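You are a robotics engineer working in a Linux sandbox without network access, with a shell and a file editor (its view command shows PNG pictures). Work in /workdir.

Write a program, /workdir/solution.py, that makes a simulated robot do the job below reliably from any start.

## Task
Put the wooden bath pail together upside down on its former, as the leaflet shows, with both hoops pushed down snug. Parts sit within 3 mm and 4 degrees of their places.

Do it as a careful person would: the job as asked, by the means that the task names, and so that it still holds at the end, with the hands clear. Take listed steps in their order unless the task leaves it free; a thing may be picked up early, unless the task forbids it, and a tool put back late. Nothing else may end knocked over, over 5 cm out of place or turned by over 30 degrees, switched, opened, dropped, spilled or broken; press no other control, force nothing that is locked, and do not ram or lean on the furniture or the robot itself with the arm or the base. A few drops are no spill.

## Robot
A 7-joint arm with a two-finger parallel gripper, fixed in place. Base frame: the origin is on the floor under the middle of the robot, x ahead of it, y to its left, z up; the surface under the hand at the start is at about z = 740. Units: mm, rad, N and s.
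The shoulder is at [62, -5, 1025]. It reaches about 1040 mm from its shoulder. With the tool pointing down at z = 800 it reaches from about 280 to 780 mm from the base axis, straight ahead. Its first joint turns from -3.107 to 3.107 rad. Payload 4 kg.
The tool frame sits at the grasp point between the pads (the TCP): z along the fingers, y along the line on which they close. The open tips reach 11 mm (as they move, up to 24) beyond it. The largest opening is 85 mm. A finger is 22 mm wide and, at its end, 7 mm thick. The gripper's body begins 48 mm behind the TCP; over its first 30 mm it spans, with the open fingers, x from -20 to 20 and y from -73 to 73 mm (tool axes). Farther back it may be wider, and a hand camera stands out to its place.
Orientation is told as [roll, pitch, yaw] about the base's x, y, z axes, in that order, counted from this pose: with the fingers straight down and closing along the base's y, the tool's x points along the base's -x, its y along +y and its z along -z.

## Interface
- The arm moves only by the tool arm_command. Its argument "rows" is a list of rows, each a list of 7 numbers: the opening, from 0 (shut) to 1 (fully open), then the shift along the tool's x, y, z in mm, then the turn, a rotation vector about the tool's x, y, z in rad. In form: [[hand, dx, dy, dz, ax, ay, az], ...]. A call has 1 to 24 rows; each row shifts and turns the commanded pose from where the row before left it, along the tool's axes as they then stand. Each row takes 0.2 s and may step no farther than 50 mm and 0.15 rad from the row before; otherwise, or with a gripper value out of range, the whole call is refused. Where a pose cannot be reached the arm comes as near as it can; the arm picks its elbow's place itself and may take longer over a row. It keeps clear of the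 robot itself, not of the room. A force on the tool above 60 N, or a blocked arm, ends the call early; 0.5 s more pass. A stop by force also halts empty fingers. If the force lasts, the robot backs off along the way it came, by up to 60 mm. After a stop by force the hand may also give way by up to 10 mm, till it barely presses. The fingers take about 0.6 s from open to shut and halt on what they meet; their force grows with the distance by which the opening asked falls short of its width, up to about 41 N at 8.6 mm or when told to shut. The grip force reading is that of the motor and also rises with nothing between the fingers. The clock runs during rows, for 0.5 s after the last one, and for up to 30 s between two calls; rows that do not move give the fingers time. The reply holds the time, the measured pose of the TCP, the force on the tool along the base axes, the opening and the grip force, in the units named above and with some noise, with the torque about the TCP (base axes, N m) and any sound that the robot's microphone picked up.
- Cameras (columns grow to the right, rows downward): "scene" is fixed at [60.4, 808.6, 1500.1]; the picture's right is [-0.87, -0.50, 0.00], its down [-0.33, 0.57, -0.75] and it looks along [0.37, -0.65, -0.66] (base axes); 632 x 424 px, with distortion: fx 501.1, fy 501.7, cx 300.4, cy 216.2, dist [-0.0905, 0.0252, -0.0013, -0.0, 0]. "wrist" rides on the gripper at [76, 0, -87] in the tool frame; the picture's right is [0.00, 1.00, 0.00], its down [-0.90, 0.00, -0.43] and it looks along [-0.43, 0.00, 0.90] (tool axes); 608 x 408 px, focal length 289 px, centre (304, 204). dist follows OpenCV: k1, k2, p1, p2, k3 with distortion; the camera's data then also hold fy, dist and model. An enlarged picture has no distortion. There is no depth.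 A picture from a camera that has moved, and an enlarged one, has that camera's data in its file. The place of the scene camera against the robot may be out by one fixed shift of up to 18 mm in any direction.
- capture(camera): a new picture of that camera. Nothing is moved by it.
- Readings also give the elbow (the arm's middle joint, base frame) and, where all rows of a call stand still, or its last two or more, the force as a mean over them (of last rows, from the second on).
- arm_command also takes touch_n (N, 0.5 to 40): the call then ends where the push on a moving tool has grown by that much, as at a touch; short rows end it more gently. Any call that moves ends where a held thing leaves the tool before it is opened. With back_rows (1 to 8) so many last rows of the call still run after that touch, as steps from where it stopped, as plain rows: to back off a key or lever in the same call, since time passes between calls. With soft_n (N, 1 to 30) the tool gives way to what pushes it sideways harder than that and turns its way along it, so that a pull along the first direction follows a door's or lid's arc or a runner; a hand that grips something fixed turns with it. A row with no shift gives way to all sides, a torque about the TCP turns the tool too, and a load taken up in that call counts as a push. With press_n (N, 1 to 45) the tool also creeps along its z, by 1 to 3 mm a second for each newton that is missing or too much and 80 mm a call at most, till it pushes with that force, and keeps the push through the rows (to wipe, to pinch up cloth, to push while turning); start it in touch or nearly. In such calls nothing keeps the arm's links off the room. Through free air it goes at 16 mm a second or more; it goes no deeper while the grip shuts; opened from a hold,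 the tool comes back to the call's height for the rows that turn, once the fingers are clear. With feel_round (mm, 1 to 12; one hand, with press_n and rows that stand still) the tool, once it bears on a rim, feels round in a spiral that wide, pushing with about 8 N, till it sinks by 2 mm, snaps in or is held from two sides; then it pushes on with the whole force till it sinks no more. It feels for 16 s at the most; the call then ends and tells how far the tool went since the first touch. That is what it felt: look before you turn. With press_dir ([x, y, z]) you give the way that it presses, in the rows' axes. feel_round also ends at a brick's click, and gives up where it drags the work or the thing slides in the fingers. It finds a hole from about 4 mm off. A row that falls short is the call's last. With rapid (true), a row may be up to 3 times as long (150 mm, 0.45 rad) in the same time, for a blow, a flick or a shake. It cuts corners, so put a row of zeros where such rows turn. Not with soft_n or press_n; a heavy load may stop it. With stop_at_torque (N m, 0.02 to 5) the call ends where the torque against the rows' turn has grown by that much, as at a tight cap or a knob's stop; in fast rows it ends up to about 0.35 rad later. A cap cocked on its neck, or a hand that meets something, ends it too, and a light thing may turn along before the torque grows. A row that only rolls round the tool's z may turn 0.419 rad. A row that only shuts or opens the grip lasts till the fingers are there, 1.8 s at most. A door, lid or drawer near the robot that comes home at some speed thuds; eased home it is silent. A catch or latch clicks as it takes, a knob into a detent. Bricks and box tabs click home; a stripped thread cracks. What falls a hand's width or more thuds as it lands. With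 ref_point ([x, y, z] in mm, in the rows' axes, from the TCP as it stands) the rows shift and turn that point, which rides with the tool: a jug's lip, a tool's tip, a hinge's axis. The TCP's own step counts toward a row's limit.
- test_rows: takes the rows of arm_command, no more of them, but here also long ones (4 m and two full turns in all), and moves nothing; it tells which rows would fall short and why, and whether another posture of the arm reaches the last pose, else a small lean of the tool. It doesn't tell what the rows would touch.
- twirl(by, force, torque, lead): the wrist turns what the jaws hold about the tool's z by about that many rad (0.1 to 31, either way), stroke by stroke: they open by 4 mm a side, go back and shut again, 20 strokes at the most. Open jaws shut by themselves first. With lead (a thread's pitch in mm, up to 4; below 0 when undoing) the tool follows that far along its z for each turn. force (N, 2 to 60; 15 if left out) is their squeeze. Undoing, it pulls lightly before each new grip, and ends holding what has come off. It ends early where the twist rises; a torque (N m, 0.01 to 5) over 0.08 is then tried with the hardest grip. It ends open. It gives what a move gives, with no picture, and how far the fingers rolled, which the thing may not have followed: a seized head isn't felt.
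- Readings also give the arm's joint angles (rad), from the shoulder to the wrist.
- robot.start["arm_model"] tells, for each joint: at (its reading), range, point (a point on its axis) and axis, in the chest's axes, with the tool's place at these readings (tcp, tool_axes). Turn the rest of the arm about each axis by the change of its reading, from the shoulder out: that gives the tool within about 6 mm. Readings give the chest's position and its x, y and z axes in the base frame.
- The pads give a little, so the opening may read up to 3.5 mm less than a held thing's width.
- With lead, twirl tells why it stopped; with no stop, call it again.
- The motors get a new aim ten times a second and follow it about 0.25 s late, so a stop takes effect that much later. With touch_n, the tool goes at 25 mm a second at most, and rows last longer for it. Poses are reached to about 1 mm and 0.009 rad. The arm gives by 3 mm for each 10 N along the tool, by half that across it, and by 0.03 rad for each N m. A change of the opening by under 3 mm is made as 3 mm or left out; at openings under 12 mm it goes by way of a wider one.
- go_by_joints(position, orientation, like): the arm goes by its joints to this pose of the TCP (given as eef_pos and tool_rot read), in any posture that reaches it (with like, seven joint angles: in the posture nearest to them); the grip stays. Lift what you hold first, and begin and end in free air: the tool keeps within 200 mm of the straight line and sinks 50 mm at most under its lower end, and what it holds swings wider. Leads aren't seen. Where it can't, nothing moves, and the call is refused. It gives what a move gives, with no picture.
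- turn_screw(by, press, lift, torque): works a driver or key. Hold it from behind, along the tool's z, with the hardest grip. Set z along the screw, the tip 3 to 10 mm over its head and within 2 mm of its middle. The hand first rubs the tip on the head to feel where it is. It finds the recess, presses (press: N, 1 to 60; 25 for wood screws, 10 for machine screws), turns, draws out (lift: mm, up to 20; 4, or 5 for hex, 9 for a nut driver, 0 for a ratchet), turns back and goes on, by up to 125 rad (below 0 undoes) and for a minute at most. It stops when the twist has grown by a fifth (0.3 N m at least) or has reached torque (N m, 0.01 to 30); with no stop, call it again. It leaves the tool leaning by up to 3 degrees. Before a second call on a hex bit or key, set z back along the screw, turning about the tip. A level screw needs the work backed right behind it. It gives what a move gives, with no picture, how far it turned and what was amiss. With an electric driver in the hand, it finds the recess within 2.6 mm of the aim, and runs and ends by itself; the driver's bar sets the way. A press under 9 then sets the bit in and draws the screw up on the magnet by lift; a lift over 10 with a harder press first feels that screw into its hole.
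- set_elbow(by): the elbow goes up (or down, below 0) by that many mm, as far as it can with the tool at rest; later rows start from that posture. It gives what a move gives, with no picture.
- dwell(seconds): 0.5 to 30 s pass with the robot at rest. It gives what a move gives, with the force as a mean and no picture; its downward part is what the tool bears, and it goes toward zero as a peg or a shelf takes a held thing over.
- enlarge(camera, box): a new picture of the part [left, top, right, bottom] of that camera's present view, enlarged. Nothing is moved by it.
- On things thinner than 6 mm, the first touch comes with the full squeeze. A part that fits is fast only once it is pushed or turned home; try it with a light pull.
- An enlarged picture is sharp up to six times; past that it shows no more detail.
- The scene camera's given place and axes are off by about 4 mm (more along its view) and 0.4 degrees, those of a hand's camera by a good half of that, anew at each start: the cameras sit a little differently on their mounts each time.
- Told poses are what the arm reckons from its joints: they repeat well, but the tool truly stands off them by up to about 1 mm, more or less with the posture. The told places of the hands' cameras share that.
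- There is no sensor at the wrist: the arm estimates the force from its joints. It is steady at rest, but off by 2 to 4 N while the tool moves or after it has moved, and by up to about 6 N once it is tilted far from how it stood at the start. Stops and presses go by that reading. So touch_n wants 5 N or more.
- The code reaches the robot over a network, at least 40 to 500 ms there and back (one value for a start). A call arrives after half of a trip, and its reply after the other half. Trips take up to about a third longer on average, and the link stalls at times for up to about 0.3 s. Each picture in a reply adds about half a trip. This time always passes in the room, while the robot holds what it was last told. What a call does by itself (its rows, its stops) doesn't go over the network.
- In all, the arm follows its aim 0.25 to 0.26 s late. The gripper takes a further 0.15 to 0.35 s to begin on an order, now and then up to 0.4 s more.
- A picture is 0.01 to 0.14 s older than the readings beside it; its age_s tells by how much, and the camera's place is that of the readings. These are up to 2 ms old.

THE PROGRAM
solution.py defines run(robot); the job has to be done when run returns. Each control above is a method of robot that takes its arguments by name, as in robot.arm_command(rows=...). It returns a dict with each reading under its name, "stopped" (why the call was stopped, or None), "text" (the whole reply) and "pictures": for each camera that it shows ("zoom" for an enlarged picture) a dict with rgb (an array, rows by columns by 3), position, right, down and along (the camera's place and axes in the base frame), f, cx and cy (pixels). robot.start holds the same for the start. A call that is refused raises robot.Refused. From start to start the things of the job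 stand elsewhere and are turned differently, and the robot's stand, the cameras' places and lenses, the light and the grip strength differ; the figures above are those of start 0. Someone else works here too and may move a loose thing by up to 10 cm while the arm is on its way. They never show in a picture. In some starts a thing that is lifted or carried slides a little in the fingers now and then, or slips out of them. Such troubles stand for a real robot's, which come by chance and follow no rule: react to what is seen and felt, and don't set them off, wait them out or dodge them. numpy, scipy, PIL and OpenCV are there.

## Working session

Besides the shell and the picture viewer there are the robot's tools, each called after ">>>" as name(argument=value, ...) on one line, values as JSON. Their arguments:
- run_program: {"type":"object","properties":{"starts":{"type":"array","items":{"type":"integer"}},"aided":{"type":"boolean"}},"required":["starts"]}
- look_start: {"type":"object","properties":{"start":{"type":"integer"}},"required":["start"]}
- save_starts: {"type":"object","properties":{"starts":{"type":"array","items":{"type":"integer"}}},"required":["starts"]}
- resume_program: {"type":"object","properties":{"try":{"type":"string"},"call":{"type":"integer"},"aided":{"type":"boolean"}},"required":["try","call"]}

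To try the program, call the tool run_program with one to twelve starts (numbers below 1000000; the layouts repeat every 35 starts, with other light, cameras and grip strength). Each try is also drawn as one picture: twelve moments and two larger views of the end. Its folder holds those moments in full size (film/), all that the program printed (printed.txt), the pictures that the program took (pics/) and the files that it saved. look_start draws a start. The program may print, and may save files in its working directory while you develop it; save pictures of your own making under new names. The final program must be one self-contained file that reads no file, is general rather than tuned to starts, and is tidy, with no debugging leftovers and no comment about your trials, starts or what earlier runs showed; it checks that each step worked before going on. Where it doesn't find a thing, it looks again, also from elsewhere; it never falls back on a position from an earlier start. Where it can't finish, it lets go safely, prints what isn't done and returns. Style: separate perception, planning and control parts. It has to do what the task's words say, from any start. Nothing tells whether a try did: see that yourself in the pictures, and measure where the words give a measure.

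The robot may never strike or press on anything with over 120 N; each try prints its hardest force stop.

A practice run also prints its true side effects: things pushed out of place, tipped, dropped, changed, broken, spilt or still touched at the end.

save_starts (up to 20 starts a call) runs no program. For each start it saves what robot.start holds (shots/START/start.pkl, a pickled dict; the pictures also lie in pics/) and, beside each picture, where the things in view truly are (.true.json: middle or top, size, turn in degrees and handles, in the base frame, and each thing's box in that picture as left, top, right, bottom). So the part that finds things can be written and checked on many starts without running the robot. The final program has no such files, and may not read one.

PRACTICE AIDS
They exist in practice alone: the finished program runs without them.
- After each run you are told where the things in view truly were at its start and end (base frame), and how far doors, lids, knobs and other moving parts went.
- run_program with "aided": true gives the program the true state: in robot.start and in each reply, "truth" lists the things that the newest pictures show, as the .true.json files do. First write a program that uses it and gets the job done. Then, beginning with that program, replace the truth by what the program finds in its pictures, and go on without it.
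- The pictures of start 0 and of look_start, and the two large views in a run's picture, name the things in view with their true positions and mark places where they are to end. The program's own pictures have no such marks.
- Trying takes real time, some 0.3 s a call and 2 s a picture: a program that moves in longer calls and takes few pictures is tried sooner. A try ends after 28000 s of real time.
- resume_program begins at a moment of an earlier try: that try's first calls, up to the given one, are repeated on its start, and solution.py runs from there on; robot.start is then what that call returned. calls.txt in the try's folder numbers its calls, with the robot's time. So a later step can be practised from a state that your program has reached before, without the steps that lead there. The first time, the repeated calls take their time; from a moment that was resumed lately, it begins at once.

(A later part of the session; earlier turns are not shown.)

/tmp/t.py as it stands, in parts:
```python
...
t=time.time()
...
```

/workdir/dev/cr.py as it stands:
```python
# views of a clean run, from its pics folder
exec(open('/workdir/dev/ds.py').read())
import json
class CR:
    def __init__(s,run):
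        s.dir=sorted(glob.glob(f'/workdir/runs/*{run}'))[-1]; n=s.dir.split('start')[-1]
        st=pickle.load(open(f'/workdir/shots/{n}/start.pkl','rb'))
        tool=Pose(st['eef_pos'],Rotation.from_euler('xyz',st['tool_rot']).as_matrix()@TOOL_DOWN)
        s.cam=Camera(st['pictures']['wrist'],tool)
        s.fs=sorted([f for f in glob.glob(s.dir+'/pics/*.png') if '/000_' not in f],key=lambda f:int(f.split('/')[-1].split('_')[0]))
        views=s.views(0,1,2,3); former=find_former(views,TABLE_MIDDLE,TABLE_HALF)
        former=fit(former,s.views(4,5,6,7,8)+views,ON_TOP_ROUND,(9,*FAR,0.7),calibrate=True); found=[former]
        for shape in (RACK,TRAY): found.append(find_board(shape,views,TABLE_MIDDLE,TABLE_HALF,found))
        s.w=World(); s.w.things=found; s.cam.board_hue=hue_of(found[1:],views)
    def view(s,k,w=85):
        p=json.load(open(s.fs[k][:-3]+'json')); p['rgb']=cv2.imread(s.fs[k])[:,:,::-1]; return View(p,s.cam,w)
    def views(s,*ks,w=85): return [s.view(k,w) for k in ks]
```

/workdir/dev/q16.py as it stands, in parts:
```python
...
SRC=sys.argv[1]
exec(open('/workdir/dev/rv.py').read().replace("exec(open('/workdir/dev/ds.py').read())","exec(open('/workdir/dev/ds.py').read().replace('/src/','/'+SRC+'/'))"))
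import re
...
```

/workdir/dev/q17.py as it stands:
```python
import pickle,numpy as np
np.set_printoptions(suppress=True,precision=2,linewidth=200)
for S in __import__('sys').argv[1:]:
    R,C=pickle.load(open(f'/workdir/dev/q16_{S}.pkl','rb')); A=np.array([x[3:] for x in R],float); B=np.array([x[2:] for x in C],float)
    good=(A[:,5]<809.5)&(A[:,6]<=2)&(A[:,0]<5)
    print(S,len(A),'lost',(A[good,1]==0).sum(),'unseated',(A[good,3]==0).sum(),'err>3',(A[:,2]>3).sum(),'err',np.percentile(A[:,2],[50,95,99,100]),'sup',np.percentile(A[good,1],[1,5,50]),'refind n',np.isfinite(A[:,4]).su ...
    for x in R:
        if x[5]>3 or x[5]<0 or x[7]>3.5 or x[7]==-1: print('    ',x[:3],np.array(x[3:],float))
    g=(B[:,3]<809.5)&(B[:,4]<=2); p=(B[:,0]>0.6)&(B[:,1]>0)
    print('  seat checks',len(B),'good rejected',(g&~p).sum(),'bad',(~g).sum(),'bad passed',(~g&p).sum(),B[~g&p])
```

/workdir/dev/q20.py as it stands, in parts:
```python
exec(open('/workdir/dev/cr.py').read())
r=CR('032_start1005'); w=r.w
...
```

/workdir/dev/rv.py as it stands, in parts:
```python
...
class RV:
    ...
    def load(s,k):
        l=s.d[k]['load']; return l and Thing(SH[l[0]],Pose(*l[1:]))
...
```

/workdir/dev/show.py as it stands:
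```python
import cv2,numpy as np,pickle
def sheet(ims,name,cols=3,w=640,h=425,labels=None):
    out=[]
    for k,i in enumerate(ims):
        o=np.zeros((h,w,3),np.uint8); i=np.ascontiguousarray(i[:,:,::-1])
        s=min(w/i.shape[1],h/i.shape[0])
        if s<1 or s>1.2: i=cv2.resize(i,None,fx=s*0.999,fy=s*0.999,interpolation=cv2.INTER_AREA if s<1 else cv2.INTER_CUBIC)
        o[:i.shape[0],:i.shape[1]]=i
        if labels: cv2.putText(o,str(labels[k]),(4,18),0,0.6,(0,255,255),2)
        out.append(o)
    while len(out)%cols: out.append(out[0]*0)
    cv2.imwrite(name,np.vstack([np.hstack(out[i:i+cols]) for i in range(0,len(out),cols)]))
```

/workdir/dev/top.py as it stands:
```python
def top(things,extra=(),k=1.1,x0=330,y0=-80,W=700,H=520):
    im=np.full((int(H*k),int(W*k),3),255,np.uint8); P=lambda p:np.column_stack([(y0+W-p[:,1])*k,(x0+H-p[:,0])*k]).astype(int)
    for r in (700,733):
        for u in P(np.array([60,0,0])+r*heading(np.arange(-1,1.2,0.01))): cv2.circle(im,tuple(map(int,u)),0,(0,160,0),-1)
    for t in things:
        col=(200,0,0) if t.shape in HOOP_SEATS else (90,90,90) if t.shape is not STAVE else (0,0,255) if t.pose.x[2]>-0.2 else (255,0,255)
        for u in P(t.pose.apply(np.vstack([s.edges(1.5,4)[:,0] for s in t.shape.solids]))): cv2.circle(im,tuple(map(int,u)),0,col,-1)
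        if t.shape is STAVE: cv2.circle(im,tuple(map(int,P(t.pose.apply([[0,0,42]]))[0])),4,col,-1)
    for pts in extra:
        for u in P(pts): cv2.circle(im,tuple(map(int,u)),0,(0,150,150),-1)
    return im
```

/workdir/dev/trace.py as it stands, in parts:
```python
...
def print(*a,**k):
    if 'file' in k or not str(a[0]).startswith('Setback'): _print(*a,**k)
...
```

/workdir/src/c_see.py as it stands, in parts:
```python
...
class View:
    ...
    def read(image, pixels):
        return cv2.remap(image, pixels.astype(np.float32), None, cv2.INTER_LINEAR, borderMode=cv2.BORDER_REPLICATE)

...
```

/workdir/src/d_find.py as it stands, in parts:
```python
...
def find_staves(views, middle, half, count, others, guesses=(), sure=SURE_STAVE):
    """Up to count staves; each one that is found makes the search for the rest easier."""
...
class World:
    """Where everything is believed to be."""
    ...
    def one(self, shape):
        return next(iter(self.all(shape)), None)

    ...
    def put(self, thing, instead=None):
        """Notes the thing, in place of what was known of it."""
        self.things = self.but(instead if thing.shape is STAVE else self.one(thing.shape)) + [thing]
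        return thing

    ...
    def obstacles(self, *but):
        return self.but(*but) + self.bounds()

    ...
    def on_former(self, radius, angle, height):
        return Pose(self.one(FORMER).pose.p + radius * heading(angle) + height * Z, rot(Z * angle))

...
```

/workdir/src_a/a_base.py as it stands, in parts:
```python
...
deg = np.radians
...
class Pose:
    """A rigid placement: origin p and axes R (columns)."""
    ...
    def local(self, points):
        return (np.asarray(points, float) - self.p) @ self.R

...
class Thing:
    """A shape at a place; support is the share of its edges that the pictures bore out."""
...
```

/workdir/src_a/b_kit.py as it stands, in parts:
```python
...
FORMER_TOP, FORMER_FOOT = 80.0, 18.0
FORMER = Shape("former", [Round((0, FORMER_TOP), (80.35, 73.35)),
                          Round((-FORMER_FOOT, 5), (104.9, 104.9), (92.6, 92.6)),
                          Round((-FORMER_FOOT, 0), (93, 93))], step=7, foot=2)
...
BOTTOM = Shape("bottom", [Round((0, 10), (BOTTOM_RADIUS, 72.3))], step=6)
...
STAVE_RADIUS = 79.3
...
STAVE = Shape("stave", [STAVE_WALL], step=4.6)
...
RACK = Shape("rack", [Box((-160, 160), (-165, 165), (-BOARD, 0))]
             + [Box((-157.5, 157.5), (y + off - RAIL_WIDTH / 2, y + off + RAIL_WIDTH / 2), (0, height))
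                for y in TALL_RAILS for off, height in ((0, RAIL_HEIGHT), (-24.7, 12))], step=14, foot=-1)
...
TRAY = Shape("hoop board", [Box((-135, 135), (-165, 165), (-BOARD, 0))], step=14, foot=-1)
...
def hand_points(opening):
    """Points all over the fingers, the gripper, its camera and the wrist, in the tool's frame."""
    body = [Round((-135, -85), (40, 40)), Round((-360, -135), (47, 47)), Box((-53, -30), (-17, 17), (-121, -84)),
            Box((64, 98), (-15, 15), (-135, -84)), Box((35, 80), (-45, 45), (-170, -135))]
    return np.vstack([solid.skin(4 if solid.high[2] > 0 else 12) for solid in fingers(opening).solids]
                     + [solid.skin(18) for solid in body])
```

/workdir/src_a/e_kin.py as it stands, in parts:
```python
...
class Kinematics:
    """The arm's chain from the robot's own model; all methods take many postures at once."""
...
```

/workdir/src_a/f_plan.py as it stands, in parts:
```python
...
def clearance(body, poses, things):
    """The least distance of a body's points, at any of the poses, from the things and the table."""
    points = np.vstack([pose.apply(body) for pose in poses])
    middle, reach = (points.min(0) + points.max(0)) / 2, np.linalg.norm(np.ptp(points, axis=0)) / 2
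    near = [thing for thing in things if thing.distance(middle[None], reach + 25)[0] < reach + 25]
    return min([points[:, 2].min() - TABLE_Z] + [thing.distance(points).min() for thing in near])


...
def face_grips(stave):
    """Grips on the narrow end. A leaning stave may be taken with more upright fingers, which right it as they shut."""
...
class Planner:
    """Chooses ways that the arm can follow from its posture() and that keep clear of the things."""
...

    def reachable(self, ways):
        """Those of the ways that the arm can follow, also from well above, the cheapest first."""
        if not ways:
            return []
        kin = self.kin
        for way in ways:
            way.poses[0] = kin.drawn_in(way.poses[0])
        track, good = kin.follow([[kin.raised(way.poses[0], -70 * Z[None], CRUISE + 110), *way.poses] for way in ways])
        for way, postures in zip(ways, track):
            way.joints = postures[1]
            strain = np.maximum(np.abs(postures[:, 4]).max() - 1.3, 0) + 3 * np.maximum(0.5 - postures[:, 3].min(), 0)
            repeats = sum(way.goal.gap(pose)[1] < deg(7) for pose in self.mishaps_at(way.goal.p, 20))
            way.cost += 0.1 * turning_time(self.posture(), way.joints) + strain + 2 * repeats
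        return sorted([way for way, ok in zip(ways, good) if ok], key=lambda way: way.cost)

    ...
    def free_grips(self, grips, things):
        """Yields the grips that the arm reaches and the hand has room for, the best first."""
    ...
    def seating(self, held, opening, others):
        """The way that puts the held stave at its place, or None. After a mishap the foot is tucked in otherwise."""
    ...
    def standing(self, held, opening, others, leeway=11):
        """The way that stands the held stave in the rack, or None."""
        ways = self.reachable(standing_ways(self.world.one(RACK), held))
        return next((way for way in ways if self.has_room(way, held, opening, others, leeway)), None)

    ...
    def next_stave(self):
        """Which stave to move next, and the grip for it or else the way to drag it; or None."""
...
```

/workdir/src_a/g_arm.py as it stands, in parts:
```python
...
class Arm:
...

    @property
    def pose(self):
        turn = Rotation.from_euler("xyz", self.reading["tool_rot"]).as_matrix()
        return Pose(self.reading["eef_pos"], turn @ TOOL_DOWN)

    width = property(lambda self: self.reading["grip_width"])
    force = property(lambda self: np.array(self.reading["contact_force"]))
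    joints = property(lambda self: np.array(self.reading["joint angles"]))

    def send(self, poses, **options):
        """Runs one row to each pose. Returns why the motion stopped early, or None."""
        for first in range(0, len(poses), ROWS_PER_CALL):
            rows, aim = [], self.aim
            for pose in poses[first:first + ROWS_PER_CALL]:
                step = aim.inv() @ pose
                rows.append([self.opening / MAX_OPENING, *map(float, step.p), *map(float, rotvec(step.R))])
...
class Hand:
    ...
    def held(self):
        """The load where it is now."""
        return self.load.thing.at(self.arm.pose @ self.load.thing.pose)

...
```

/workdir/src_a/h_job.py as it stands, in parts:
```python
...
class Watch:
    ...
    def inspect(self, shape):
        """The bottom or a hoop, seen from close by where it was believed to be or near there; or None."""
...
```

```bash
cd /workdir && cat dev/ds.py | head -30; grep -n "kin" dev/rv.py | head; cat > dev/q21.py <<'E'
exec(open('/workdir/dev/cr.py').read())
c=CR('032_start1007'); w=c.w
st=pickle.load(open('/workdir/shots/1007/start.pkl','rb'))
import inspect
kin=Kinematics(st) if len(inspect.signature(Kinematics.__init__).parameters)==2 else None
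print(inspect.signature(Kinematics.__init__))
for i in range(8): w.put(Thing(STAVE,w.on_former(STAVE_RADIUS,deg(36*i),50)))
w.put(Thing(BOTTOM,w.on_former(0,0,FORMER_TOP)))
out=[]
for ks in [(112,113,114),(116,117,118),(120,121,122),(124,125,126),(128,129,130)]:
    vs=c.views(*ks); 
    mid=w.one(RACK).pose.p[:2]
    f=find_staves(vs,mid,260,1,w.obstacles(),())
    print(ks,[(s.pose.p.round(1),s.pose.x.round(2),s.pose.z.round(2),round(s.support,2)) for s in f])
    out+=f
pickle.dump(([(t.shape.name,t.pose.p,t.pose.R) for t in w.things],[(s.pose.p,s.pose.R) for s in out]),open('/workdir/dev/q21.pkl','wb'))
E
python3 dev/q21.py
```

```text
import sys,glob,pickle,time; sys.path.insert(0,'/workdir/dev')
from show import *
exec(''.join(open(f).read() for f in sorted(glob.glob('/workdir/src/*.py'))))
np.set_printoptions(suppress=True,linewidth=170,precision=2)
def raw(start,name='d1.pkl'):
    d=pickle.load(open(sorted(glob.glob(f'/workdir/runs/*_start{start}/{name}'))[-1],'rb'))
    for v in d['views']: v['pic']['rgb']=cv2.imdecode(v['pic']['rgb'],1)
    return d
STARTS=[3,5,9,25,10,18,20,21,26,27,29,33,15,19]
class DS:
    def __init__(s,start,name='d1.pkl'):
        d=raw(start,name); s.truth=d['truth']; v0=d['views'][0]
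        s.cam=Camera(dict(v0['pic'],f=289.4,cx=304,cy=204),Pose(v0['p'],v0['R'])); s.cam.told=Pose(*d['told'])
        s.views=[]
        for v in d['views']:
            w=View(v['pic'],s.cam,v['w']); w.tag=v['tag']; s.views.append(w)
    def V(s,*tags): return [v for v in s.views if v.tag in tags]
    def T(s,n): return [t for t in s.truth if n in t['name']]
    def C(s,n): return np.array(s.T(n)[0]['centre'],float)
def draw(view,things,k=2,others=(),crop=True,pad=30):
    im=cv2.resize(view.colour.astype(np.uint8),None,fx=k,fy=k,interpolation=cv2.INTER_CUBIC); U=[]
    for t in things:
        seen=view.visible_edges(t,[o for o in list(things)+list(others) if o is not t])
        u=(view.project(t.pose.apply(t.shape.edges[seen,0]))+0.5)*k-0.5; U.append(u)
        for p in u: cv2.circle(im,(int(round(p[0]*8)),int(round(p[1]*8))),10,(0,0,255),-1,cv2.LINE_AA,3)
    U=np.vstack(U) if U else []
    if crop and len(U):
        a=np.maximum(U.min(0)-pad,0).astype(int); b=(U.max(0)+pad).astype(int); im=im[a[1]:b[1],a[0]:b[0]]
    return im
def setup(s):
3:st=pickle.load(open('/workdir/shots/0/start.pkl','rb')); kin=Kinematics(st)
(self, start)
(112, 113, 114) [(array([578.4, 115.8, 770.3]), array([-0.94,  0.08,  0.32]), array([-0.08, -1.  ,  0.  ]), 0.8)]
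(116, 117, 118) [(array([848.2, 123.7, 793.8]), array([-0.72, -0.08, -0.69]), array([-0.68, -0.08,  0.73]), 0.7)]
(120, 121, 122) [(array([579.1, 122.2, 770.2]), array([-0.93,  0.09,  0.34]), array([-0.1, -1. ,  0. ]), 0.79)]
(124, 125, 126) [(array([569.4,  99. , 776.2]), array([ 0.53,  0.18, -0.83]), array([ 0.  , -0.98, -0.21]), 0.54)]
(128, 129, 130) [(array([871.1,  91.8, 833.4]), array([ 0.65, -0.18, -0.74]), array([-0.76, -0.14, -0.64]), 0.58)]
```

```bash
cd /workdir && cat > dev/q22.py <<'E'
exec(open('/workdir/dev/ds.py').read())
st=pickle.load(open('/workdir/shots/1007/start.pkl','rb')); kin=Kinematics(st)
T,S=pickle.load(open('/workdir/dev/q21.pkl','rb'))
names={s.name:s for s in (FORMER,RACK,TRAY,STAVE,BOTTOM)}
w=World(); w.things=[Thing(names[n],Pose(p,R)) for n,p,R in T]
for t in w.things[:3]: print(t.shape.name,t.pose.p,t.pose.x)
s=w.put(Thing(STAVE,Pose(*S[0])))
print('in rack',w.one(RACK).pose.local(s.pose.p[None]), w.one(RACK).pose.R.T@s.pose.R)
pl=Planner(kin,w,lambda:np.array(st['joint angles'] if 'joint angles' in st else st['joint_angles']))
others=w.obstacles(s)
g=face_grips(s); print(len(g))
r=pl.reachable([x.way for x in g]); print('reachable',len(r))
for way in r: print(way.goal.z, way.goal.p, round(clearance(hand_points(20),[way.goal],others),1))
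fg=list(pl.free_grips(face_grips(s),others)); print('free',len(fg))
for x in fg: print(x.held.z, bool(pl.seating(x.held,x.opening,others)), bool(pl.standing(x.held,x.opening,others)))
print(pl.next_stave())
E
python3 dev/q22.py; grep -n "RACK\b\|TALL_RAILS\|RAIL" src/b_kit.py
```

```text
former [672.66 -38.93 758.  ] [1. 0. 0.]
rack [657.32 260.53 746.  ] [ 0. -1.  0.]
hoop board [ 655.44 -329.6   746.  ] [ 0.03 -1.    0.  ]
in rack [[144.66 -79.02  24.28]] [[-0.08 -0.03  1.  ]
 [-0.94 -0.32 -0.08]
 [ 0.32 -0.95  0.  ]]
120
reachable 44
[-0.    1.    0.03] [577.24  51.27 768.89] -72.5
[-0.    1.    0.03] [577.24  51.27 768.89] -30.2
[-0.    1.    0.03] [577.24  51.27 768.89] -72.5
[-0.    1.    0.03] [577.24  51.27 768.89] -30.2
[-0.    1.    0.02] [574.34  51.51 757.58] -83.6
[-0.    1.    0.02] [574.34  51.51 757.58] -39.4
[-0.09  0.96 -0.27] [578.52  49.36 773.31] -39.2
[-0.    1.    0.02] [574.34  51.51 757.58] -83.6
[-0.09  0.96 -0.27] [578.52  49.36 773.31] -39.2
[-0.    1.    0.02] [574.34  51.51 757.58] -39.4
[-0.13  0.96 -0.25] [583.3   48.97 782.92] -39.5
[-0.13  0.96 -0.25] [583.3   48.97 782.92] -39.5
[-0.09  0.96 -0.27] [578.52  49.36 773.31] -39.2
[-0.01  1.    0.02] [574.4   51.51 757.58] -82.5
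[-0.09  0.96 -0.27] [578.52  49.36 773.31] -39.2
[-0.01  1.    0.02] [574.4   51.51 757.58] -37.3
[-0.13  0.96 -0.25] [583.3   48.97 782.92] -39.5
[-0.13  0.96 -0.25] [583.3   48.97 782.92] -39.5
[-0.02  0.96 -0.28] [576.79  49.34 773.6 ] -39.9
[-0.01  1.    0.02] [574.4   51.51 757.58] -82.5
[-0.02  0.96 -0.28] [576.79  49.34 773.6 ] -39.9
[-0.01  1.    0.02] [574.4   51.51 757.58] -37.3
[-0.25  0.84 -0.48] [587.19  49.37 790.42] -39.4
[-0.06  0.96 -0.27] [581.71  48.94 783.42] -39.0
[-0.25  0.84 -0.48] [587.19  49.37 790.42] -39.4
[-0.06  0.96 -0.27] [581.71  48.94 783.42] -39.0
[-0.02  0.96 -0.28] [576.79  49.34 773.6 ] -39.9
[-0.02  0.96 -0.28] [576.79  49.34 773.6 ] -39.9
[-0.25  0.84 -0.48] [587.19  49.37 790.42] -39.4
[-0.06  0.96 -0.27] [581.71  48.94 783.42] -39.0
[-0.25  0.84 -0.48] [587.19  49.37 790.42] -39.4
[-0.06  0.96 -0.27] [581.71  48.94 783.42] -39.0
[-0.12  0.84 -0.53] [584.05  49.32 791.5 ] -38.0
[-0.12  0.84 -0.53] [584.05  49.32 791.5 ] -38.0
[-0.12  0.84 -0.53] [584.05  49.32 791.5 ] -38.0
[-0.12  0.84 -0.53] [584.05  49.32 791.5 ] -38.0
[-0.26  0.38 -0.89] [590.    63.81 805.28] -3.8
[-0.26  0.38 -0.89] [590.    63.81 805.28] -3.8
[-0.24  0.61 -0.75] [590.33  54.67 803.15] -19.3
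[-0.24  0.61 -0.75] [590.33  54.67 803.15] -19.3
[-0.26  0.38 -0.89] [590.    63.81 805.28] -3.8
[-0.26  0.38 -0.89] [590.    63.81 805.28] -3.8
[-0.24  0.61 -0.75] [590.33  54.67 803.15] -19.3
[-0.24  0.61 -0.75] [590.33  54.67 803.15] -19.3
free 0
(Thing(shape=<__main__.Shape object at 0x7fd99c9ef230>, pose=<__main__.Pose object at 0x7fd9ad7ec520>, support=0.0), Grip(way=Way(poses=[<__main__.Pose object at 0x7fd99befcc50>, <__main__.Pose object at 0x7fd99beffdd0>, <__main__.Pose object at 0x7fd99befecf0>], cost=np.float64(2.0707642573821623), joints=array([-0.13,  0.79,  0.  ,  1.02,  0.09,  1.35, -0.2 ])), opening=30, width=9.3, held=<__main__.Pose object at 0x7fd99befc4d0>, leeway=2.0, closing=(0,), sink=0.0))
38:TALL_RAILS, RAIL_WIDTH, RAIL_HEIGHT = (-128.0, -68.0), 8.0, 30.0
39:RACK = Shape("rack", [Box((-160, 160), (-165, 165), (-BOARD, 0))]
40:             + [Box((-157.5, 157.5), (y + off - RAIL_WIDTH / 2, y + off + RAIL_WIDTH / 2), (0, height))
41:                for y in TALL_RAILS for off, height in ((0, RAIL_HEIGHT), (-24.7, 12))], step=14, foot=-1)
43:RACK_PLACES = [Pose((x, y - 8.8, 50), rot(-np.pi / 2 * Z)) for y in TALL_RAILS for x in 63.0 * np.arange(-2, 3)]
```

```bash
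cd /workdir && cat src/b_kit.py src/e_kin.py; python3 dev/q17.py src; ls -la dev/q16_src.pkl
```

```text
# =============================================================================================
# The kit of parts and the robot's hand
# =============================================================================================

TABLE_Z = 740.0
BOARD = 6.0                     # thickness of the boards that the parts lie on
SLOPE = np.tan(deg(5))          # of the former, the staves and the hoops
STAVES = 10
PITCH = 2 * np.pi / STAVES

# The former's origin is in the middle of it, level with the floor of the groove for the staves.
FORMER_TOP, FORMER_FOOT = 80.0, 18.0
FORMER = Shape("former", [Round((0, FORMER_TOP), (80.35, 73.35)),
                          Round((-FORMER_FOOT, 5), (104.9, 104.9), (92.6, 92.6)),
                          Round((-FORMER_FOOT, 0), (93, 93))], step=7, foot=2)
BOTTOM_RADIUS = 73.2
BOTTOM = Shape("bottom", [Round((0, 10), (BOTTOM_RADIUS, 72.3))], step=6)
PEDESTAL_RADIUS, PEDESTAL_HEIGHT = 42.5, 40.0
PEDESTAL = Shape("pedestal", [Round((-PEDESTAL_HEIGHT, 0), (PEDESTAL_RADIUS, PEDESTAL_RADIUS))])

# A stave's x points out of the pail and its z to the narrow end; the pail's axis is at -STAVE_RADIUS.
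STAVE_RADIUS = 79.3
STAVE_WALL = Round((-50, 50), (89.9, 81.15), (80.9, 72.15), deg(17.8), -STAVE_RADIUS)
STAVE = Shape("stave", [STAVE_WALL], step=4.6)
HELD_STAVE = Shape("stave", [STAVE_WALL], least=20)         # in the fingers, its short edges tell the most
PAIL = Shape("former", [*FORMER.solids[1:], Round((0, 100), STAVE_WALL.outer, STAVE_WALL.inner)], step=7, foot=2)
ALONG_STAVE, OUT_OF_STAVE = unit([-SLOPE, 0, 1]), unit([1, 0, SLOPE])

# A hoop's origin is level with its lower edge. HOOP_SEATS holds that edge's height on the former when snug.
THIN_HOOP = Shape("thin hoop", [Round((0, 12), (91.0, 88.7), (87.35, 86.3))], step=6, foot=5)
BROAD_HOOP = Shape("broad hoop", [Round((0, 20), (87.0, 84.0), (83.35, 81.6))], step=6, foot=5)
HOOP_SEATS = {THIN_HOOP: 19.5, BROAD_HOOP: 63.5}
PAIL_RADIUS = 88.9              # at the foot of the staves, when a hoop has drawn them together

# The rack's origin is in the middle of its board's upper face. Staves lean on the tall rails.
TALL_RAILS, RAIL_WIDTH, RAIL_HEIGHT = (-128.0, -68.0), 8.0, 30.0
RACK = Shape("rack", [Box((-160, 160), (-165, 165), (-BOARD, 0))]
             + [Box((-157.5, 157.5), (y + off - RAIL_WIDTH / 2, y + off + RAIL_WIDTH / 2), (0, height))
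                for y in TALL_RAILS for off, height in ((0, RAIL_HEIGHT), (-24.7, 12))], step=14, foot=-1)

RACK_PLACES = [Pose((x, y - 8.8, 50), rot(-np.pi / 2 * Z)) for y in TALL_RAILS for x in 63.0 * np.arange(-2, 3)]
TRAY = Shape("hoop board", [Box((-135, 135), (-165, 165), (-BOARD, 0))], step=14, foot=-1)

# The room behind the former, where the leaflet stands, is kept out of. Its origin is the former's.
BACKGROUND = Shape("background", [Box((225 + 22 * k, 700), (-330, 330), (-18, 25 + 50 * k)) for k in range(6)], step=50)
COLUMN = Thing(Shape("robot", [Round((TABLE_Z, 1200), (110, 110))], step=50), Pose((60, 0, 0)))

TOOL_DOWN = np.diag([-1.0, 1.0, -1.0])
MAX_OPENING = 85.0
PAD_HALF_WIDTH = 11.0


def tip_reach(width):
    """How far the fingertips stand beyond the TCP at this opening."""
    return np.sqrt(57.5 ** 2 - (width / 2 - 5.5) ** 2) - 33.0


@lru_cache(maxsize=None)
def fingers(opening):
    """Pads, finger bones and linkage in the tool's frame."""
    gap, tip = opening / 2, tip_reach(opening)
    parts = [(PAD_HALF_WIDTH, 0, 7, 37.5, 0), (7.5, 7, 14, 40, 6), (19.5, 0, 20, 50, 37), (19.5, 4, 32, 66, 44)]
    boxes = [Box((-x, x), (side * (gap + inner), side * (gap + outer)), (tip - back, tip - front))
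             for side in (-1, 1) for x, inner, outer, back, front in parts]
    span = 64 + 6 * opening / MAX_OPENING
    return Shape("fingers", boxes + [Box((-20, 20), (-span, span), (-95, tip - 86)),
                                     Box((-20, 20), (-42, 42), (-95, -50))])


@lru_cache(maxsize=None)
def hand_points(opening):
    """Points all over the fingers, the gripper, its camera and the wrist, in the tool's frame."""
    body = [Round((-135, -85), (40, 40)), Round((-360, -135), (47, 47)), Box((-53, -30), (-17, 17), (-121, -84)),
            Box((64, 98), (-15, 15), (-135, -84)), Box((35, 80), (-45, 45), (-170, -135))]
    return np.vstack([solid.skin(4 if solid.high[2] > 0 else 12) for solid in fingers(opening).solids]
                     + [solid.skin(18) for solid in body])


# =============================================================================================
# Planning: the arm
# =============================================================================================

class Kinematics:
    """The arm's chain from the robot's own model; all methods take many postures at once."""

    def __init__(self, start):
        model = start["arm_model"]
        chest = Pose(start["chest position"], np.array(start["chest axes"]).T)
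        self.at = np.array(model["at"])
        self.low, self.high = np.array(model["range"]).T
        self.points = chest.apply(model["point"])
        self.axes = unit(np.array(model["axis"]) @ chest.R.T)
        self.tool = chest @ Pose(model["tcp"], rot(rotvec(np.array(model["tool_axes"]).T)))
        self.cross = np.array([np.cross(np.eye(3), a) for a in self.axes])
        tip, turn, points, _ = self.forward(np.zeros((1, 7)))
        self.upright = turn[0]
        self.shoulder = np.array([*points[0, 0, :2], points[0, 1, 2]])
        self.upper_arm, self.forearm = np.diff(points[0, [1, 3, 5], 2])
        self.hand = tip[0, 2] - points[0, 5, 2]

    def forward(self, q):
        """Tool positions and axes, and each joint's point and axis."""
        turn = np.tile(np.eye(3), (len(q), 1, 1))
        shift = np.zeros((len(q), 3))
        points, axes = np.empty((2, len(q), 7, 3))
        for j in range(7):
            points[:, j] = turn @ self.points[j] + shift
            axes[:, j] = turn @ self.axes[j]
            a = (q[:, j] - self.at[j])[:, None, None]
            K = self.cross[j]
            turn = turn @ (np.eye(3) + np.sin(a) * K + (1 - np.cos(a)) * (K @ K))
            shift = points[:, j] - turn @ self.points[j]
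        return turn @ self.tool.p + shift, turn @ self.tool.R, points, axes

    def drawn_in(self, tool):
        """The pose, shifted level towards the robot as far as the arm's length asks."""
        wrist = tool.p - self.hand * tool.z - self.shoulder
        most = np.sqrt(max((0.99 * (self.upper_arm + self.forearm)) ** 2 - wrist[2] ** 2, 0))
        return tool.shifted(unit(wrist * [1, 1, 0]) * min(most - np.hypot(*wrist[:2]), 0))

    def raised(self, tool, body, floor):
        """The pose, raised till the body is above the floor."""
        lift = floor - tool.apply(body)[:, 2].min()
        return self.drawn_in(tool.shifted(Z * lift)) if lift > 0 else tool

    def seeds(self, p, R):
        """Elbow-up postures close to the poses, with the wrist's first joint near its middle."""
        wrist = p - self.hand * R[:, :, 2] - self.shoulder
        a, b = self.upper_arm, self.forearm
        reach = np.clip(np.linalg.norm(wrist, axis=1), abs(a - b) + 1, a + b - 1)
        q = np.zeros((len(p), 7))
        q[:, 0] = bearing(wrist)
        q[:, 3] = np.arccos((reach ** 2 - a ** 2 - b ** 2) / (2 * a * b))
        q[:, 1] = (np.arctan2(np.hypot(wrist[:, 0], wrist[:, 1]), wrist[:, 2])
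                   - np.arctan2(b * np.sin(q[:, 3]), a + b * np.cos(q[:, 3])))
        arm = Rotation.from_euler("ZY", np.column_stack([q[:, 0], q[:, 1] + q[:, 3]])).as_matrix()
        M = arm.transpose(0, 2, 1) @ R @ self.upright.T
        sign = np.where(M[:, 0, 2] < -1.5 * np.abs(M[:, 1, 2]), -1.0, 1.0)
        q[:, 4] = -np.arctan2(sign * M[:, 1, 2], sign * M[:, 0, 2])
        q[:, 5] = sign * np.arccos(np.clip(M[:, 2, 2], -1, 1))
        q[:, 6] = -np.arctan2(sign * M[:, 2, 1], -sign * M[:, 2, 0])
        return q

    def solve(self, p, R, q, rounds=8):
        """Postures near q that reach the poses, and whether they do so with room to spare."""
        room = np.array([0.2, 0.15, 0.2, 0.16, 0.2, 0.06, 0.15])
        ease = np.array([1, 1, 0.4, 1, 1, 1, 1])[:, None]
        q = np.clip(q, self.low + room, self.high - room)
        for _ in range(rounds):
            tip, turn, points, axes = self.forward(q)
            error = np.hstack([(p - tip) / 300, rotvec(R @ turn.transpose(0, 2, 1))])
            J = np.concatenate([np.cross(axes, tip[:, None] - points) / 300, axes], 2)
            normal = J.transpose(0, 2, 1) @ (ease * J) + 3e-4 * np.eye(6)
            step = (ease * J @ np.linalg.solve(normal, error[:, :, None]))[:, :, 0]
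            step /= np.maximum(1, np.abs(step).max(1, keepdims=True) / 0.4)
            q = np.clip(q + step, self.low + room, self.high - room)
        return q, np.linalg.norm(error, axis=1) < 0.003

    def follow(self, paths):
        """Postures along each of many equally long lists of poses, and which lists can be followed."""
        good = np.ones(len(paths), bool)
        track = []
        for poses in zip(*paths):
            p, R = np.array([a.p for a in poses]), np.array([a.R for a in poses])
            q, reached = self.solve(p, R, track[-1] if track else self.seeds(p, R))
            good &= reached
            track.append(q)
        return np.stack(track, 1), good

    def swing(self, start, end, joints, end_joints, body, floor):
        """Poses from start to end as the joints turn evenly, raised to keep the body above the floor."""
        share = np.linspace(0, 1, 41)
        p, R, _, _ = self.forward(joints + share[:, None] * (end_joints - joints))
        first, last = (Pose(p[k], R[k]).inv() @ pose for k, pose in ((0, start), (-1, end)))
        poses = [Pose(*model) @ first.towards(last, s) for *model, s in zip(p, R, share)]
        lowest = np.array([pose.apply(body)[:, 2].min() for pose in poses])
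        level = np.minimum(floor, np.minimum(lowest[0] + 1000 * share, lowest[-1] + 1000 * (1 - share)))
        return [self.raised(pose, body, height) for pose, height in zip(poses, level - 1e-6)]


def turning_time(joints, others):
    """About how long the arm takes from one posture to the others."""
    return (np.abs(others - joints) * [2.6, 2.6, 1.5, 2.2, 1.4, 1.8, 1.4]).max(-1)
src 677 lost 0 unseated 0 err>3 1 err [0.95 2.2  2.71 3.24] sup [0.49 0.58 0.76] refind n 213 miss 6 wrong 1
     ('025_start139', 159, 3) [  0.44   0.7    0.52   1.    -1.   808.     0.  ]
     ('026_start111', 100, 3) [  1.16   0.55   1.68   1.    -1.   808.     0.  ]
     ('026_start143', 137, 5) [  2.24   0.76   3.24   1.      nan 808.     0.  ]
     ('026_start145', 132, 4) [ 21.49   0.    -1.     0.      nan 808.     0.  ]
     ('026_start161', 219, 1) [  1.43   0.55   1.     1.    -1.   808.     0.  ]
     ('029_start213', 77, 5) [  1.02   0.71   1.04   1.     3.77 808.     0.  ]
     ('029_start213', 128, 3) [  0.82   0.57   1.62   1.    -1.   808.     0.  ]
     ('029_start214', 131, 0) [  1.99   0.54   2.2    1.    -1.   808.     0.  ]
     ('029_start214', 131, 7) [  1.16   0.79   1.28   1.    -1.   808.     0.  ]
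  seat checks 350 good rejected 39 bad 2 bad passed 0 []
-rw-r--r-- 1 agent agent 86663 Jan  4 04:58 dev/q16_src.pkl
```

```bash
cd /workdir && cat src/g_arm.py
```

```text
# =============================================================================================
# Control
# =============================================================================================

ROW_TIME, ROWS_PER_CALL = 0.2, 24
FAST, CARRY, STEADY, SLOW = 240.0, 180.0, 110.0, 35.0     # mm/s


class Arm:
    """Moves the tool by poses in the base frame and keeps track of the commanded pose."""

    def __init__(self, robot):
        self.robot = robot
        self.reading = robot.start
        self.kin = Kinematics(robot.start)
        self.aim = self.pose
        self.opening = float(min(self.width, MAX_OPENING))

    @property
    def pose(self):
        turn = Rotation.from_euler("xyz", self.reading["tool_rot"]).as_matrix()
        return Pose(self.reading["eef_pos"], turn @ TOOL_DOWN)

    width = property(lambda self: self.reading["grip_width"])
    force = property(lambda self: np.array(self.reading["contact_force"]))
    joints = property(lambda self: np.array(self.reading["joint angles"]))

    def send(self, poses, **options):
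        """Runs one row to each pose. Returns why the motion stopped early, or None."""
        for first in range(0, len(poses), ROWS_PER_CALL):
            rows, aim = [], self.aim
            for pose in poses[first:first + ROWS_PER_CALL]:
                step = aim.inv() @ pose
                rows.append([self.opening / MAX_OPENING, *map(float, step.p), *map(float, rotvec(step.R))])
                aim = pose
            try:
                self.reading = self.robot.arm_command(rows=rows, **options)
            except self.robot.Refused as refusal:
                return f"refused: {refusal}"
            stopped = self.reading["stopped"]
            distance, angle = aim.gap(self.pose)
            if not stopped and (distance > 12 or angle > 0.08):
                stopped = "fell short"
            self.aim = self.pose if stopped else aim
            if stopped:
                return stopped
        return None

    def move(self, *legs, **options):
        """Runs legs one after another; each is a speed followed by the poses to go through."""
        rows, start = [], self.aim
        for speed, *targets in legs:
            poses = [start, *targets]
            gaps = np.array([a.gap(b) for a, b in zip(poses, targets)])
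            lengths = np.max(gaps / [ROW_TIME * speed, min(0.14, speed / 800)], 1) + 1e-6
            marks = np.r_[0, np.cumsum(lengths)]
            for mark in np.linspace(0, marks[-1], int(np.ceil(marks[-1])) + 1)[1:]:
                k = min(np.searchsorted(marks, mark), len(targets)) - 1
                rows.append(poses[k].towards(poses[k + 1], (mark - marks[k]) / lengths[k]))
            start = poses[-1]
        return self.send(rows, **options)

    def settle(self):
        """At rest in free air: draws the aim towards the measured pose, as the rows' small errors add up."""
        self.aim = self.aim.towards(self.pose, 0.6)

    def grip(self, opening, wait=4):
        """Sets the jaws' opening and gives them time."""
        self.opening = float(np.clip(opening, 0, MAX_OPENING))
        if self.send([self.aim] * wait):
            self.send([self.aim] * wait)

    def raise_elbow(self):
        """Brings the elbow back on top when it has wandered to one side."""
        if abs(self.joints[2]) > 0.7:
            with suppress(self.robot.Refused):
                self.reading = self.robot.set_elbow(by=150)
                self.aim = self.pose

    def untwist(self):
        """Goes by the joints to the usual posture, if the shoulder is turned away from the tool."""
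        for reach in (370, 450, 320):
            if abs(wrap(self.joints[0] - bearing(self.aim.p))) > 1.3:
                target = Pose(reach * unit(self.aim.p * [1, 1, 0]) + (TABLE_Z + 380) * Z, TOOL_DOWN)
                self.go_by_joints(target, self.kin.follow([[target]])[0][0, 0])

    def go_by_joints(self, target, joints):
        orientation = Rotation.from_matrix(target.R @ TOOL_DOWN.T).as_euler("xyz")
        try:
            self.reading = self.robot.go_by_joints(
                position=target.p.tolist(), orientation=orientation.tolist(), like=joints.tolist())
        except self.robot.Refused:
            return "refused"
        self.aim = self.pose if self.reading["stopped"] else target
        return self.reading["stopped"]


class Setback(Exception):
    """A step did not go as it should."""


@dataclass
class Load:
    """A held thing: its pose in the tool's frame, the grip that took it and from where, and what the jaws read."""
    thing: Thing
    grip: Grip
    origin: Pose
    width: float
    setbacks: int = 0


class Hand:
    """Travels clear of things, takes hold and lets go, and takes pictures with the wrist camera."""

    def __init__(self, robot, world):
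        self.robot, self.world, self.arm = robot, world, Arm(robot)
        self.planner = Planner(self.arm.kin, world, lambda: self.arm.joints)
        self.camera = Camera(robot.start["pictures"]["wrist"], self.arm.pose)
        self.load = None
        self.goal = self.arm.pose       # of the way that was last taken

    @property
    def body(self):
        """Points all over the hand and its load, in the tool's frame."""
        if self.load is None:
            return hand_points(round(self.arm.opening))
        thing = self.load.thing
        return np.vstack([hand_points(round(self.load.width)), thing.pose.apply(thing.shape.skin)])

    @property
    def held(self):
        """The load where it is now."""
        return self.load.thing.at(self.arm.pose @ self.load.thing.pose)

    def raised(self, tool):
        return self.arm.kin.raised(tool, self.body, CRUISE)

    def check(self, stopped):
        """Raises a setback if the load is gone or the motion stopped early."""
        load = self.load
        if load and (self.arm.width < max(load.width - 2.5, 0.4 * load.width) or "left the tool" in (stopped or "")):
            self.load = None
            raise Setback(f"the {load.thing.shape.name} slipped out of the fingers")
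        if stopped:
            raise Setback(stopped)

    def move(self, *legs, **options):
        self.check(self.arm.move(*legs, **options))

    def ease_to(self, goal, touch=13):
        """Goes slowly to the goal or to a touch. The force reading can jump as the arm sets off, so only
        a second stop counts."""
        for _ in range(2):
            stopped = self.arm.move((SLOW, goal), (SLOW, goal), touch_n=touch)
            self.check(stopped if stopped and "force" not in stopped else None)
            if not stopped or self.arm.pose.gap(goal)[0] < 1:
                break

    def travel(self, way):
        """Goes up, over and down to the way's first pose, and comes to rest there."""
        arm, body, first = self.arm, self.body, way.poses[0]
        self.goal = way.goal
        if arm.aim.apply(body)[:, 2].min() > CRUISE - 10:
            arm.raise_elbow()
        (up, *swing, over), joints = self.planner.transit(arm.aim, way, body, self.load and self.load.thing)
        speed = CARRY if self.load else FAST
        stopped = arm.move((speed, up), (speed, *swing), (speed, over), (speed, first), (speed, first))
        if stopped == "fell short" and arm.pose.apply(body)[:, 2].min() > CRUISE - 10:
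            stopped = (arm.move((speed, arm.aim.shifted(60 * Z))) or arm.go_by_joints(over.shifted(60 * Z), joints)
                       or arm.move((speed, first), (speed, first)))
        self.check(stopped)
        arm.settle()

    def descend(self, way, early=3.5):
        """Goes from the way's first pose to its goal, by feel after the second. It may land so much early."""
        self.move((STEADY, way.poses[1]), (STEADY, way.poses[1]))
        self.arm.settle()
        for pose in way.poses[2:]:
            self.ease_to(pose)
            off = self.arm.pose.p - pose.p
            if np.hypot(*off[:2]) > 3 or abs(off[2]) > early:
                raise Setback("something is in the way")

    def picture(self, points):
        """A view from where the hand is, enlarged to the points."""
        box = self.camera.box_around(points, self.arm.pose)
        if box[2] - box[0] < 0.9 * self.camera.size[0]:
            picture = self.robot.enlarge(camera="wrist", box=box)["pictures"]["zoom"]
        else:
            picture = self.robot.capture(camera="wrist")["pictures"]["wrist"]
        return View(picture, self.camera, self.arm.width)

    def look(self, target, radius, distance, count, steep=deg(28), leans=(0, 0.5, 1, 1.45)):
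        """Views of the surroundings of the target from several sides. A load is not tilted for them."""
        target, views = np.array(target, float), []
        ring = np.vstack([target + radius * heading(deg(np.arange(0, 360, 30))) + up * Z for up in (-35, 35)])
        if not self.load:
            self.arm.opening = MAX_OPENING
        for away in distance + np.array([0, 45, 90, 180]):
            if self.load:
                tools = [self.raised(self.camera.aimed(rot(Z * yaw) @ self.arm.aim.R, target, away))
                         for yaw in deg(np.arange(-40, 41, 20))]
            else:
                tools = viewpoints(self.camera, target, away, steep * np.array(leans))
            for way in self.planner.looks(tools, self.camera, self.body, count - len(views), steep):
                self.travel(way)
                views.append(self.picture(ring))
                views[-1].load = [self.held] if self.load else []
            if len(views) == count:
                break
        if not views:
            raise Setback("there is no place to look from")
        return views

    def take(self, thing, grip, shift):
        """Goes in from the way's first pose, corrected by shift, and grips and lifts the thing."""
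        first, before, goal = [shift @ pose for pose in grip.way.poses]
        self.descend(Way([first, before, goal.shifted(-grip.sink * Z)]))
        held = grip.held.shifted(-goal.local(self.arm.pose.p) * [1, 0, 1])
        for opening in grip.closing:
            self.arm.grip(opening)
        if not max(grip.width - 3.5, 1.2) < self.arm.width < grip.width + 2.5:
            self.release(grip.opening, before)
            raise Setback(f"the jaws missed the {thing.shape.name}")
        self.world.forget(thing)
        self.load = Load(thing.at(held), grip, shift @ thing.pose, self.arm.width)
        self.lift(goal)

    def lift(self, tool):
        """Lifts the load off from this pose. A stave or hoop is taken in from the table's edge before it rises."""
        clear, load = tool.shifted(14 * Z), self.load.thing
        if load.shape is BOTTOM:
            return self.move((SLOW, clear))
        way = self.planner.first_free(lifting_ways(self.world, tool, load.pose), self.body, self.world.obstacles(), 6)
        inside, low = way.poses if way else (clear, clear)
        self.move((SLOW, clear), (STEADY, low), (STEADY, low), (STEADY, inside), (STEADY, self.raised(inside)))

    def release(self, opening, *back):
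        """Opens the jaws, backs off through the poses and rises."""
        self.load = None
        self.arm.grip(opening)
        self.move((2 * SLOW, *back), (STEADY, self.raised(back[-1])))

    def put_back(self):
        """Lowers the load to where it was taken, as far as it goes, and lets go of it."""
        load = self.load
        goal = load.origin.shifted(Z) @ load.thing.pose.inv()
        way = lowering_way(goal)
        way.joints = load.grip.way.joints
        self.travel(way)
        self.ease_to(goal)
        self.world.put(self.held)
        first, before = [self.arm.aim @ load.grip.way.goal.inv() @ pose for pose in load.grip.way.poses[:2]]
        self.release(load.grip.opening, before, first)
```

```bash
cd /workdir && ls -la dev/q16*; for s in $(ls dev/q16_*.pkl | sed 's/.*q16_//; s/.pkl//'); do python3 dev/q17.py $s | grep -v "^     "; done; cat dev/q16.py dev/q17.py
```

```text
-rw-r--r-- 1 agent agent  2484 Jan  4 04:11 dev/q16.py
-rw-r--r-- 1 agent agent 86663 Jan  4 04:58 dev/q16_src.pkl
-rw-r--r-- 1 agent agent 94443 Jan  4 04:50 dev/q16_src_a.pkl
-rw-r--r-- 1 agent agent 86411 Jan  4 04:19 dev/q16_src_v7.pkl
src 677 lost 0 unseated 0 err>3 1 err [0.95 2.2  2.71 3.24] sup [0.49 0.58 0.76] refind n 213 miss 6 wrong 1
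  seat checks 350 good rejected 39 bad 2 bad passed 0 []
src_a 677 lost 0 unseated 0 err>3 1 err [0.95 2.2  2.71 3.24] sup [0.49 0.58 0.76] refind n 213 miss 1 wrong 4
  seat checks 350 good rejected 39 bad 2 bad passed 0 []
src_v7 677 lost 0 unseated 0 err>3 1 err [0.97 2.23 2.71 3.34] sup [0.45 0.52 0.69] refind n 213 miss 24 wrong 2
  seat checks 350 good rejected 39 bad 2 bad passed 0 []
import sys
SRC=sys.argv[1]
exec(open('/workdir/dev/rv.py').read().replace("exec(open('/workdir/dev/ds.py').read())","exec(open('/workdir/dev/ds.py').read().replace('/src/','/'+SRC+'/'))"))
import re
def err(s,T):
    x=min(T,key=lambda x:np.linalg.norm(s.pose.p-x['centre'])); return np.linalg.norm(s.pose.p-x['centre']),x
R=[];C=[]; rng=np.random.default_rng(0)
for d in sorted(glob.glob('/workdir/runs/02[569]_start*')):
    if not os.path.exists(d+'/views.pkl'): continue
    r=RV(d.split('/')[-1]); L=[l for l in open(d+'/trace.txt') if '==' in l]; hue=None
    for a,b in zip(L,L[1:]):
        k0,k1=[int(re.search(r'pic (\d+)',x)[1]) for x in (a,b)]
        if k1-k0<2 or k0>330: continue
        w=r.world(k0); F=w.one(FORMER)
        if not w.one(BOTTOM) or w.radius(w.one(BOTTOM))>5: continue
        if hue is None: hue=hue_of(r.world(12).all(RACK,TRAY),r.views(0,1,2,3,12)[:4])
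        if '== set_stave_down' in a and r.d[k1-1]['load'] is None:
            w=r.world(k1-1); V=r.views(k1-2,k1-1); V[0].camera.board_hue=hue; s=w.things[-1]; o=w.but(s)
            s=w.put(judged(fit(s,V,(3,3,3,.06,.06,.06),FAR[2:],o),V,o),s)
            T=[x for x in r.d[k1-1]['truth']+r.d[k1-2]['truth'] if 'pail stave' in x['name']]; e,x=err(s,T)
            C.append((d[-12:],k1,s.support,s in w.seated().values(),e,x['centre'][2],x['tilt']))
        if '== review' not in a: continue
        V=r.views(*range(k0,k1)); V[0].camera.board_hue=hue
        tg=np.mean([v.pose.p+(775-v.pose.p[2])/(v.tool.R@v.camera.sight)[2]*(v.tool.R@v.camera.sight) for v in V],0)
        if np.linalg.norm((tg-F.pose.p)[:2])>130: continue
        T=[x for k in range(k0,k1) for x in r.d[k]['truth'] if 'pail stave' in x['name']]
        for n,s in w.seated().items():
            if np.linalg.norm((tg-s.pose.p)[:2])>100: continue
            o=w.but(s); g=find_again(s,V,o); e0,x=err(s,T)
            ok=False
            if g: w.put(g,s); ok=g in w.seated().values(); w.put(s,g)
            refound=np.nan
            if rng.random()<0.35:
                w.forget(s); gs=[q for q in guess_on_former(V,w) if q.pose.z[2]>0.99 and np.linalg.norm((tg-q.pose.p)[:2])<100]
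                f=sift_staves(gs,V,2,w.obstacles(),SURE_STAVE); w.things.append(s)
                refound=-1 if not f else max(err(q,T)[0] for q in f)
            R.append((d[-12:],k0,n,e0,g.support if g else 0,err(g,T)[0] if g else -1,ok,refound,x['centre'][2],x['tilt']))
pickle.dump((R,C),open(f'/workdir/dev/q16_{SRC}.pkl','wb'))
import pickle,numpy as np
np.set_printoptions(suppress=True,precision=2,linewidth=200)
for S in __import__('sys').argv[1:]:
    R,C=pickle.load(open(f'/workdir/dev/q16_{S}.pkl','rb')); A=np.array([x[3:] for x in R],float); B=np.array([x[2:] for x in C],float)
    good=(A[:,5]<809.5)&(A[:,6]<=2)&(A[:,0]<5)
    print(S,len(A),'lost',(A[good,1]==0).sum(),'unseated',(A[good,3]==0).sum(),'err>3',(A[:,2]>3).sum(),'err',np.percentile(A[:,2],[50,95,99,100]),'sup',np.percentile(A[good,1],[1,5,50]),'refind n',np.isfinite(A[:,4]).sum(),'miss',(A[:,4]==-1).sum(),'wrong',(A[:,4]>3.5).sum())
    for x in R:
        if x[5]>3 or x[5]<0 or x[7]>3.5 or x[7]==-1: print('    ',x[:3],np.array(x[3:],float))
    g=(B[:,3]<809.5)&(B[:,4]<=2); p=(B[:,0]>0.6)&(B[:,1]>0)
    print('  seat checks',len(B),'good rejected',(g&~p).sum(),'bad',(~g).sum(),'bad passed',(~g&p).sum(),B[~g&p])
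```

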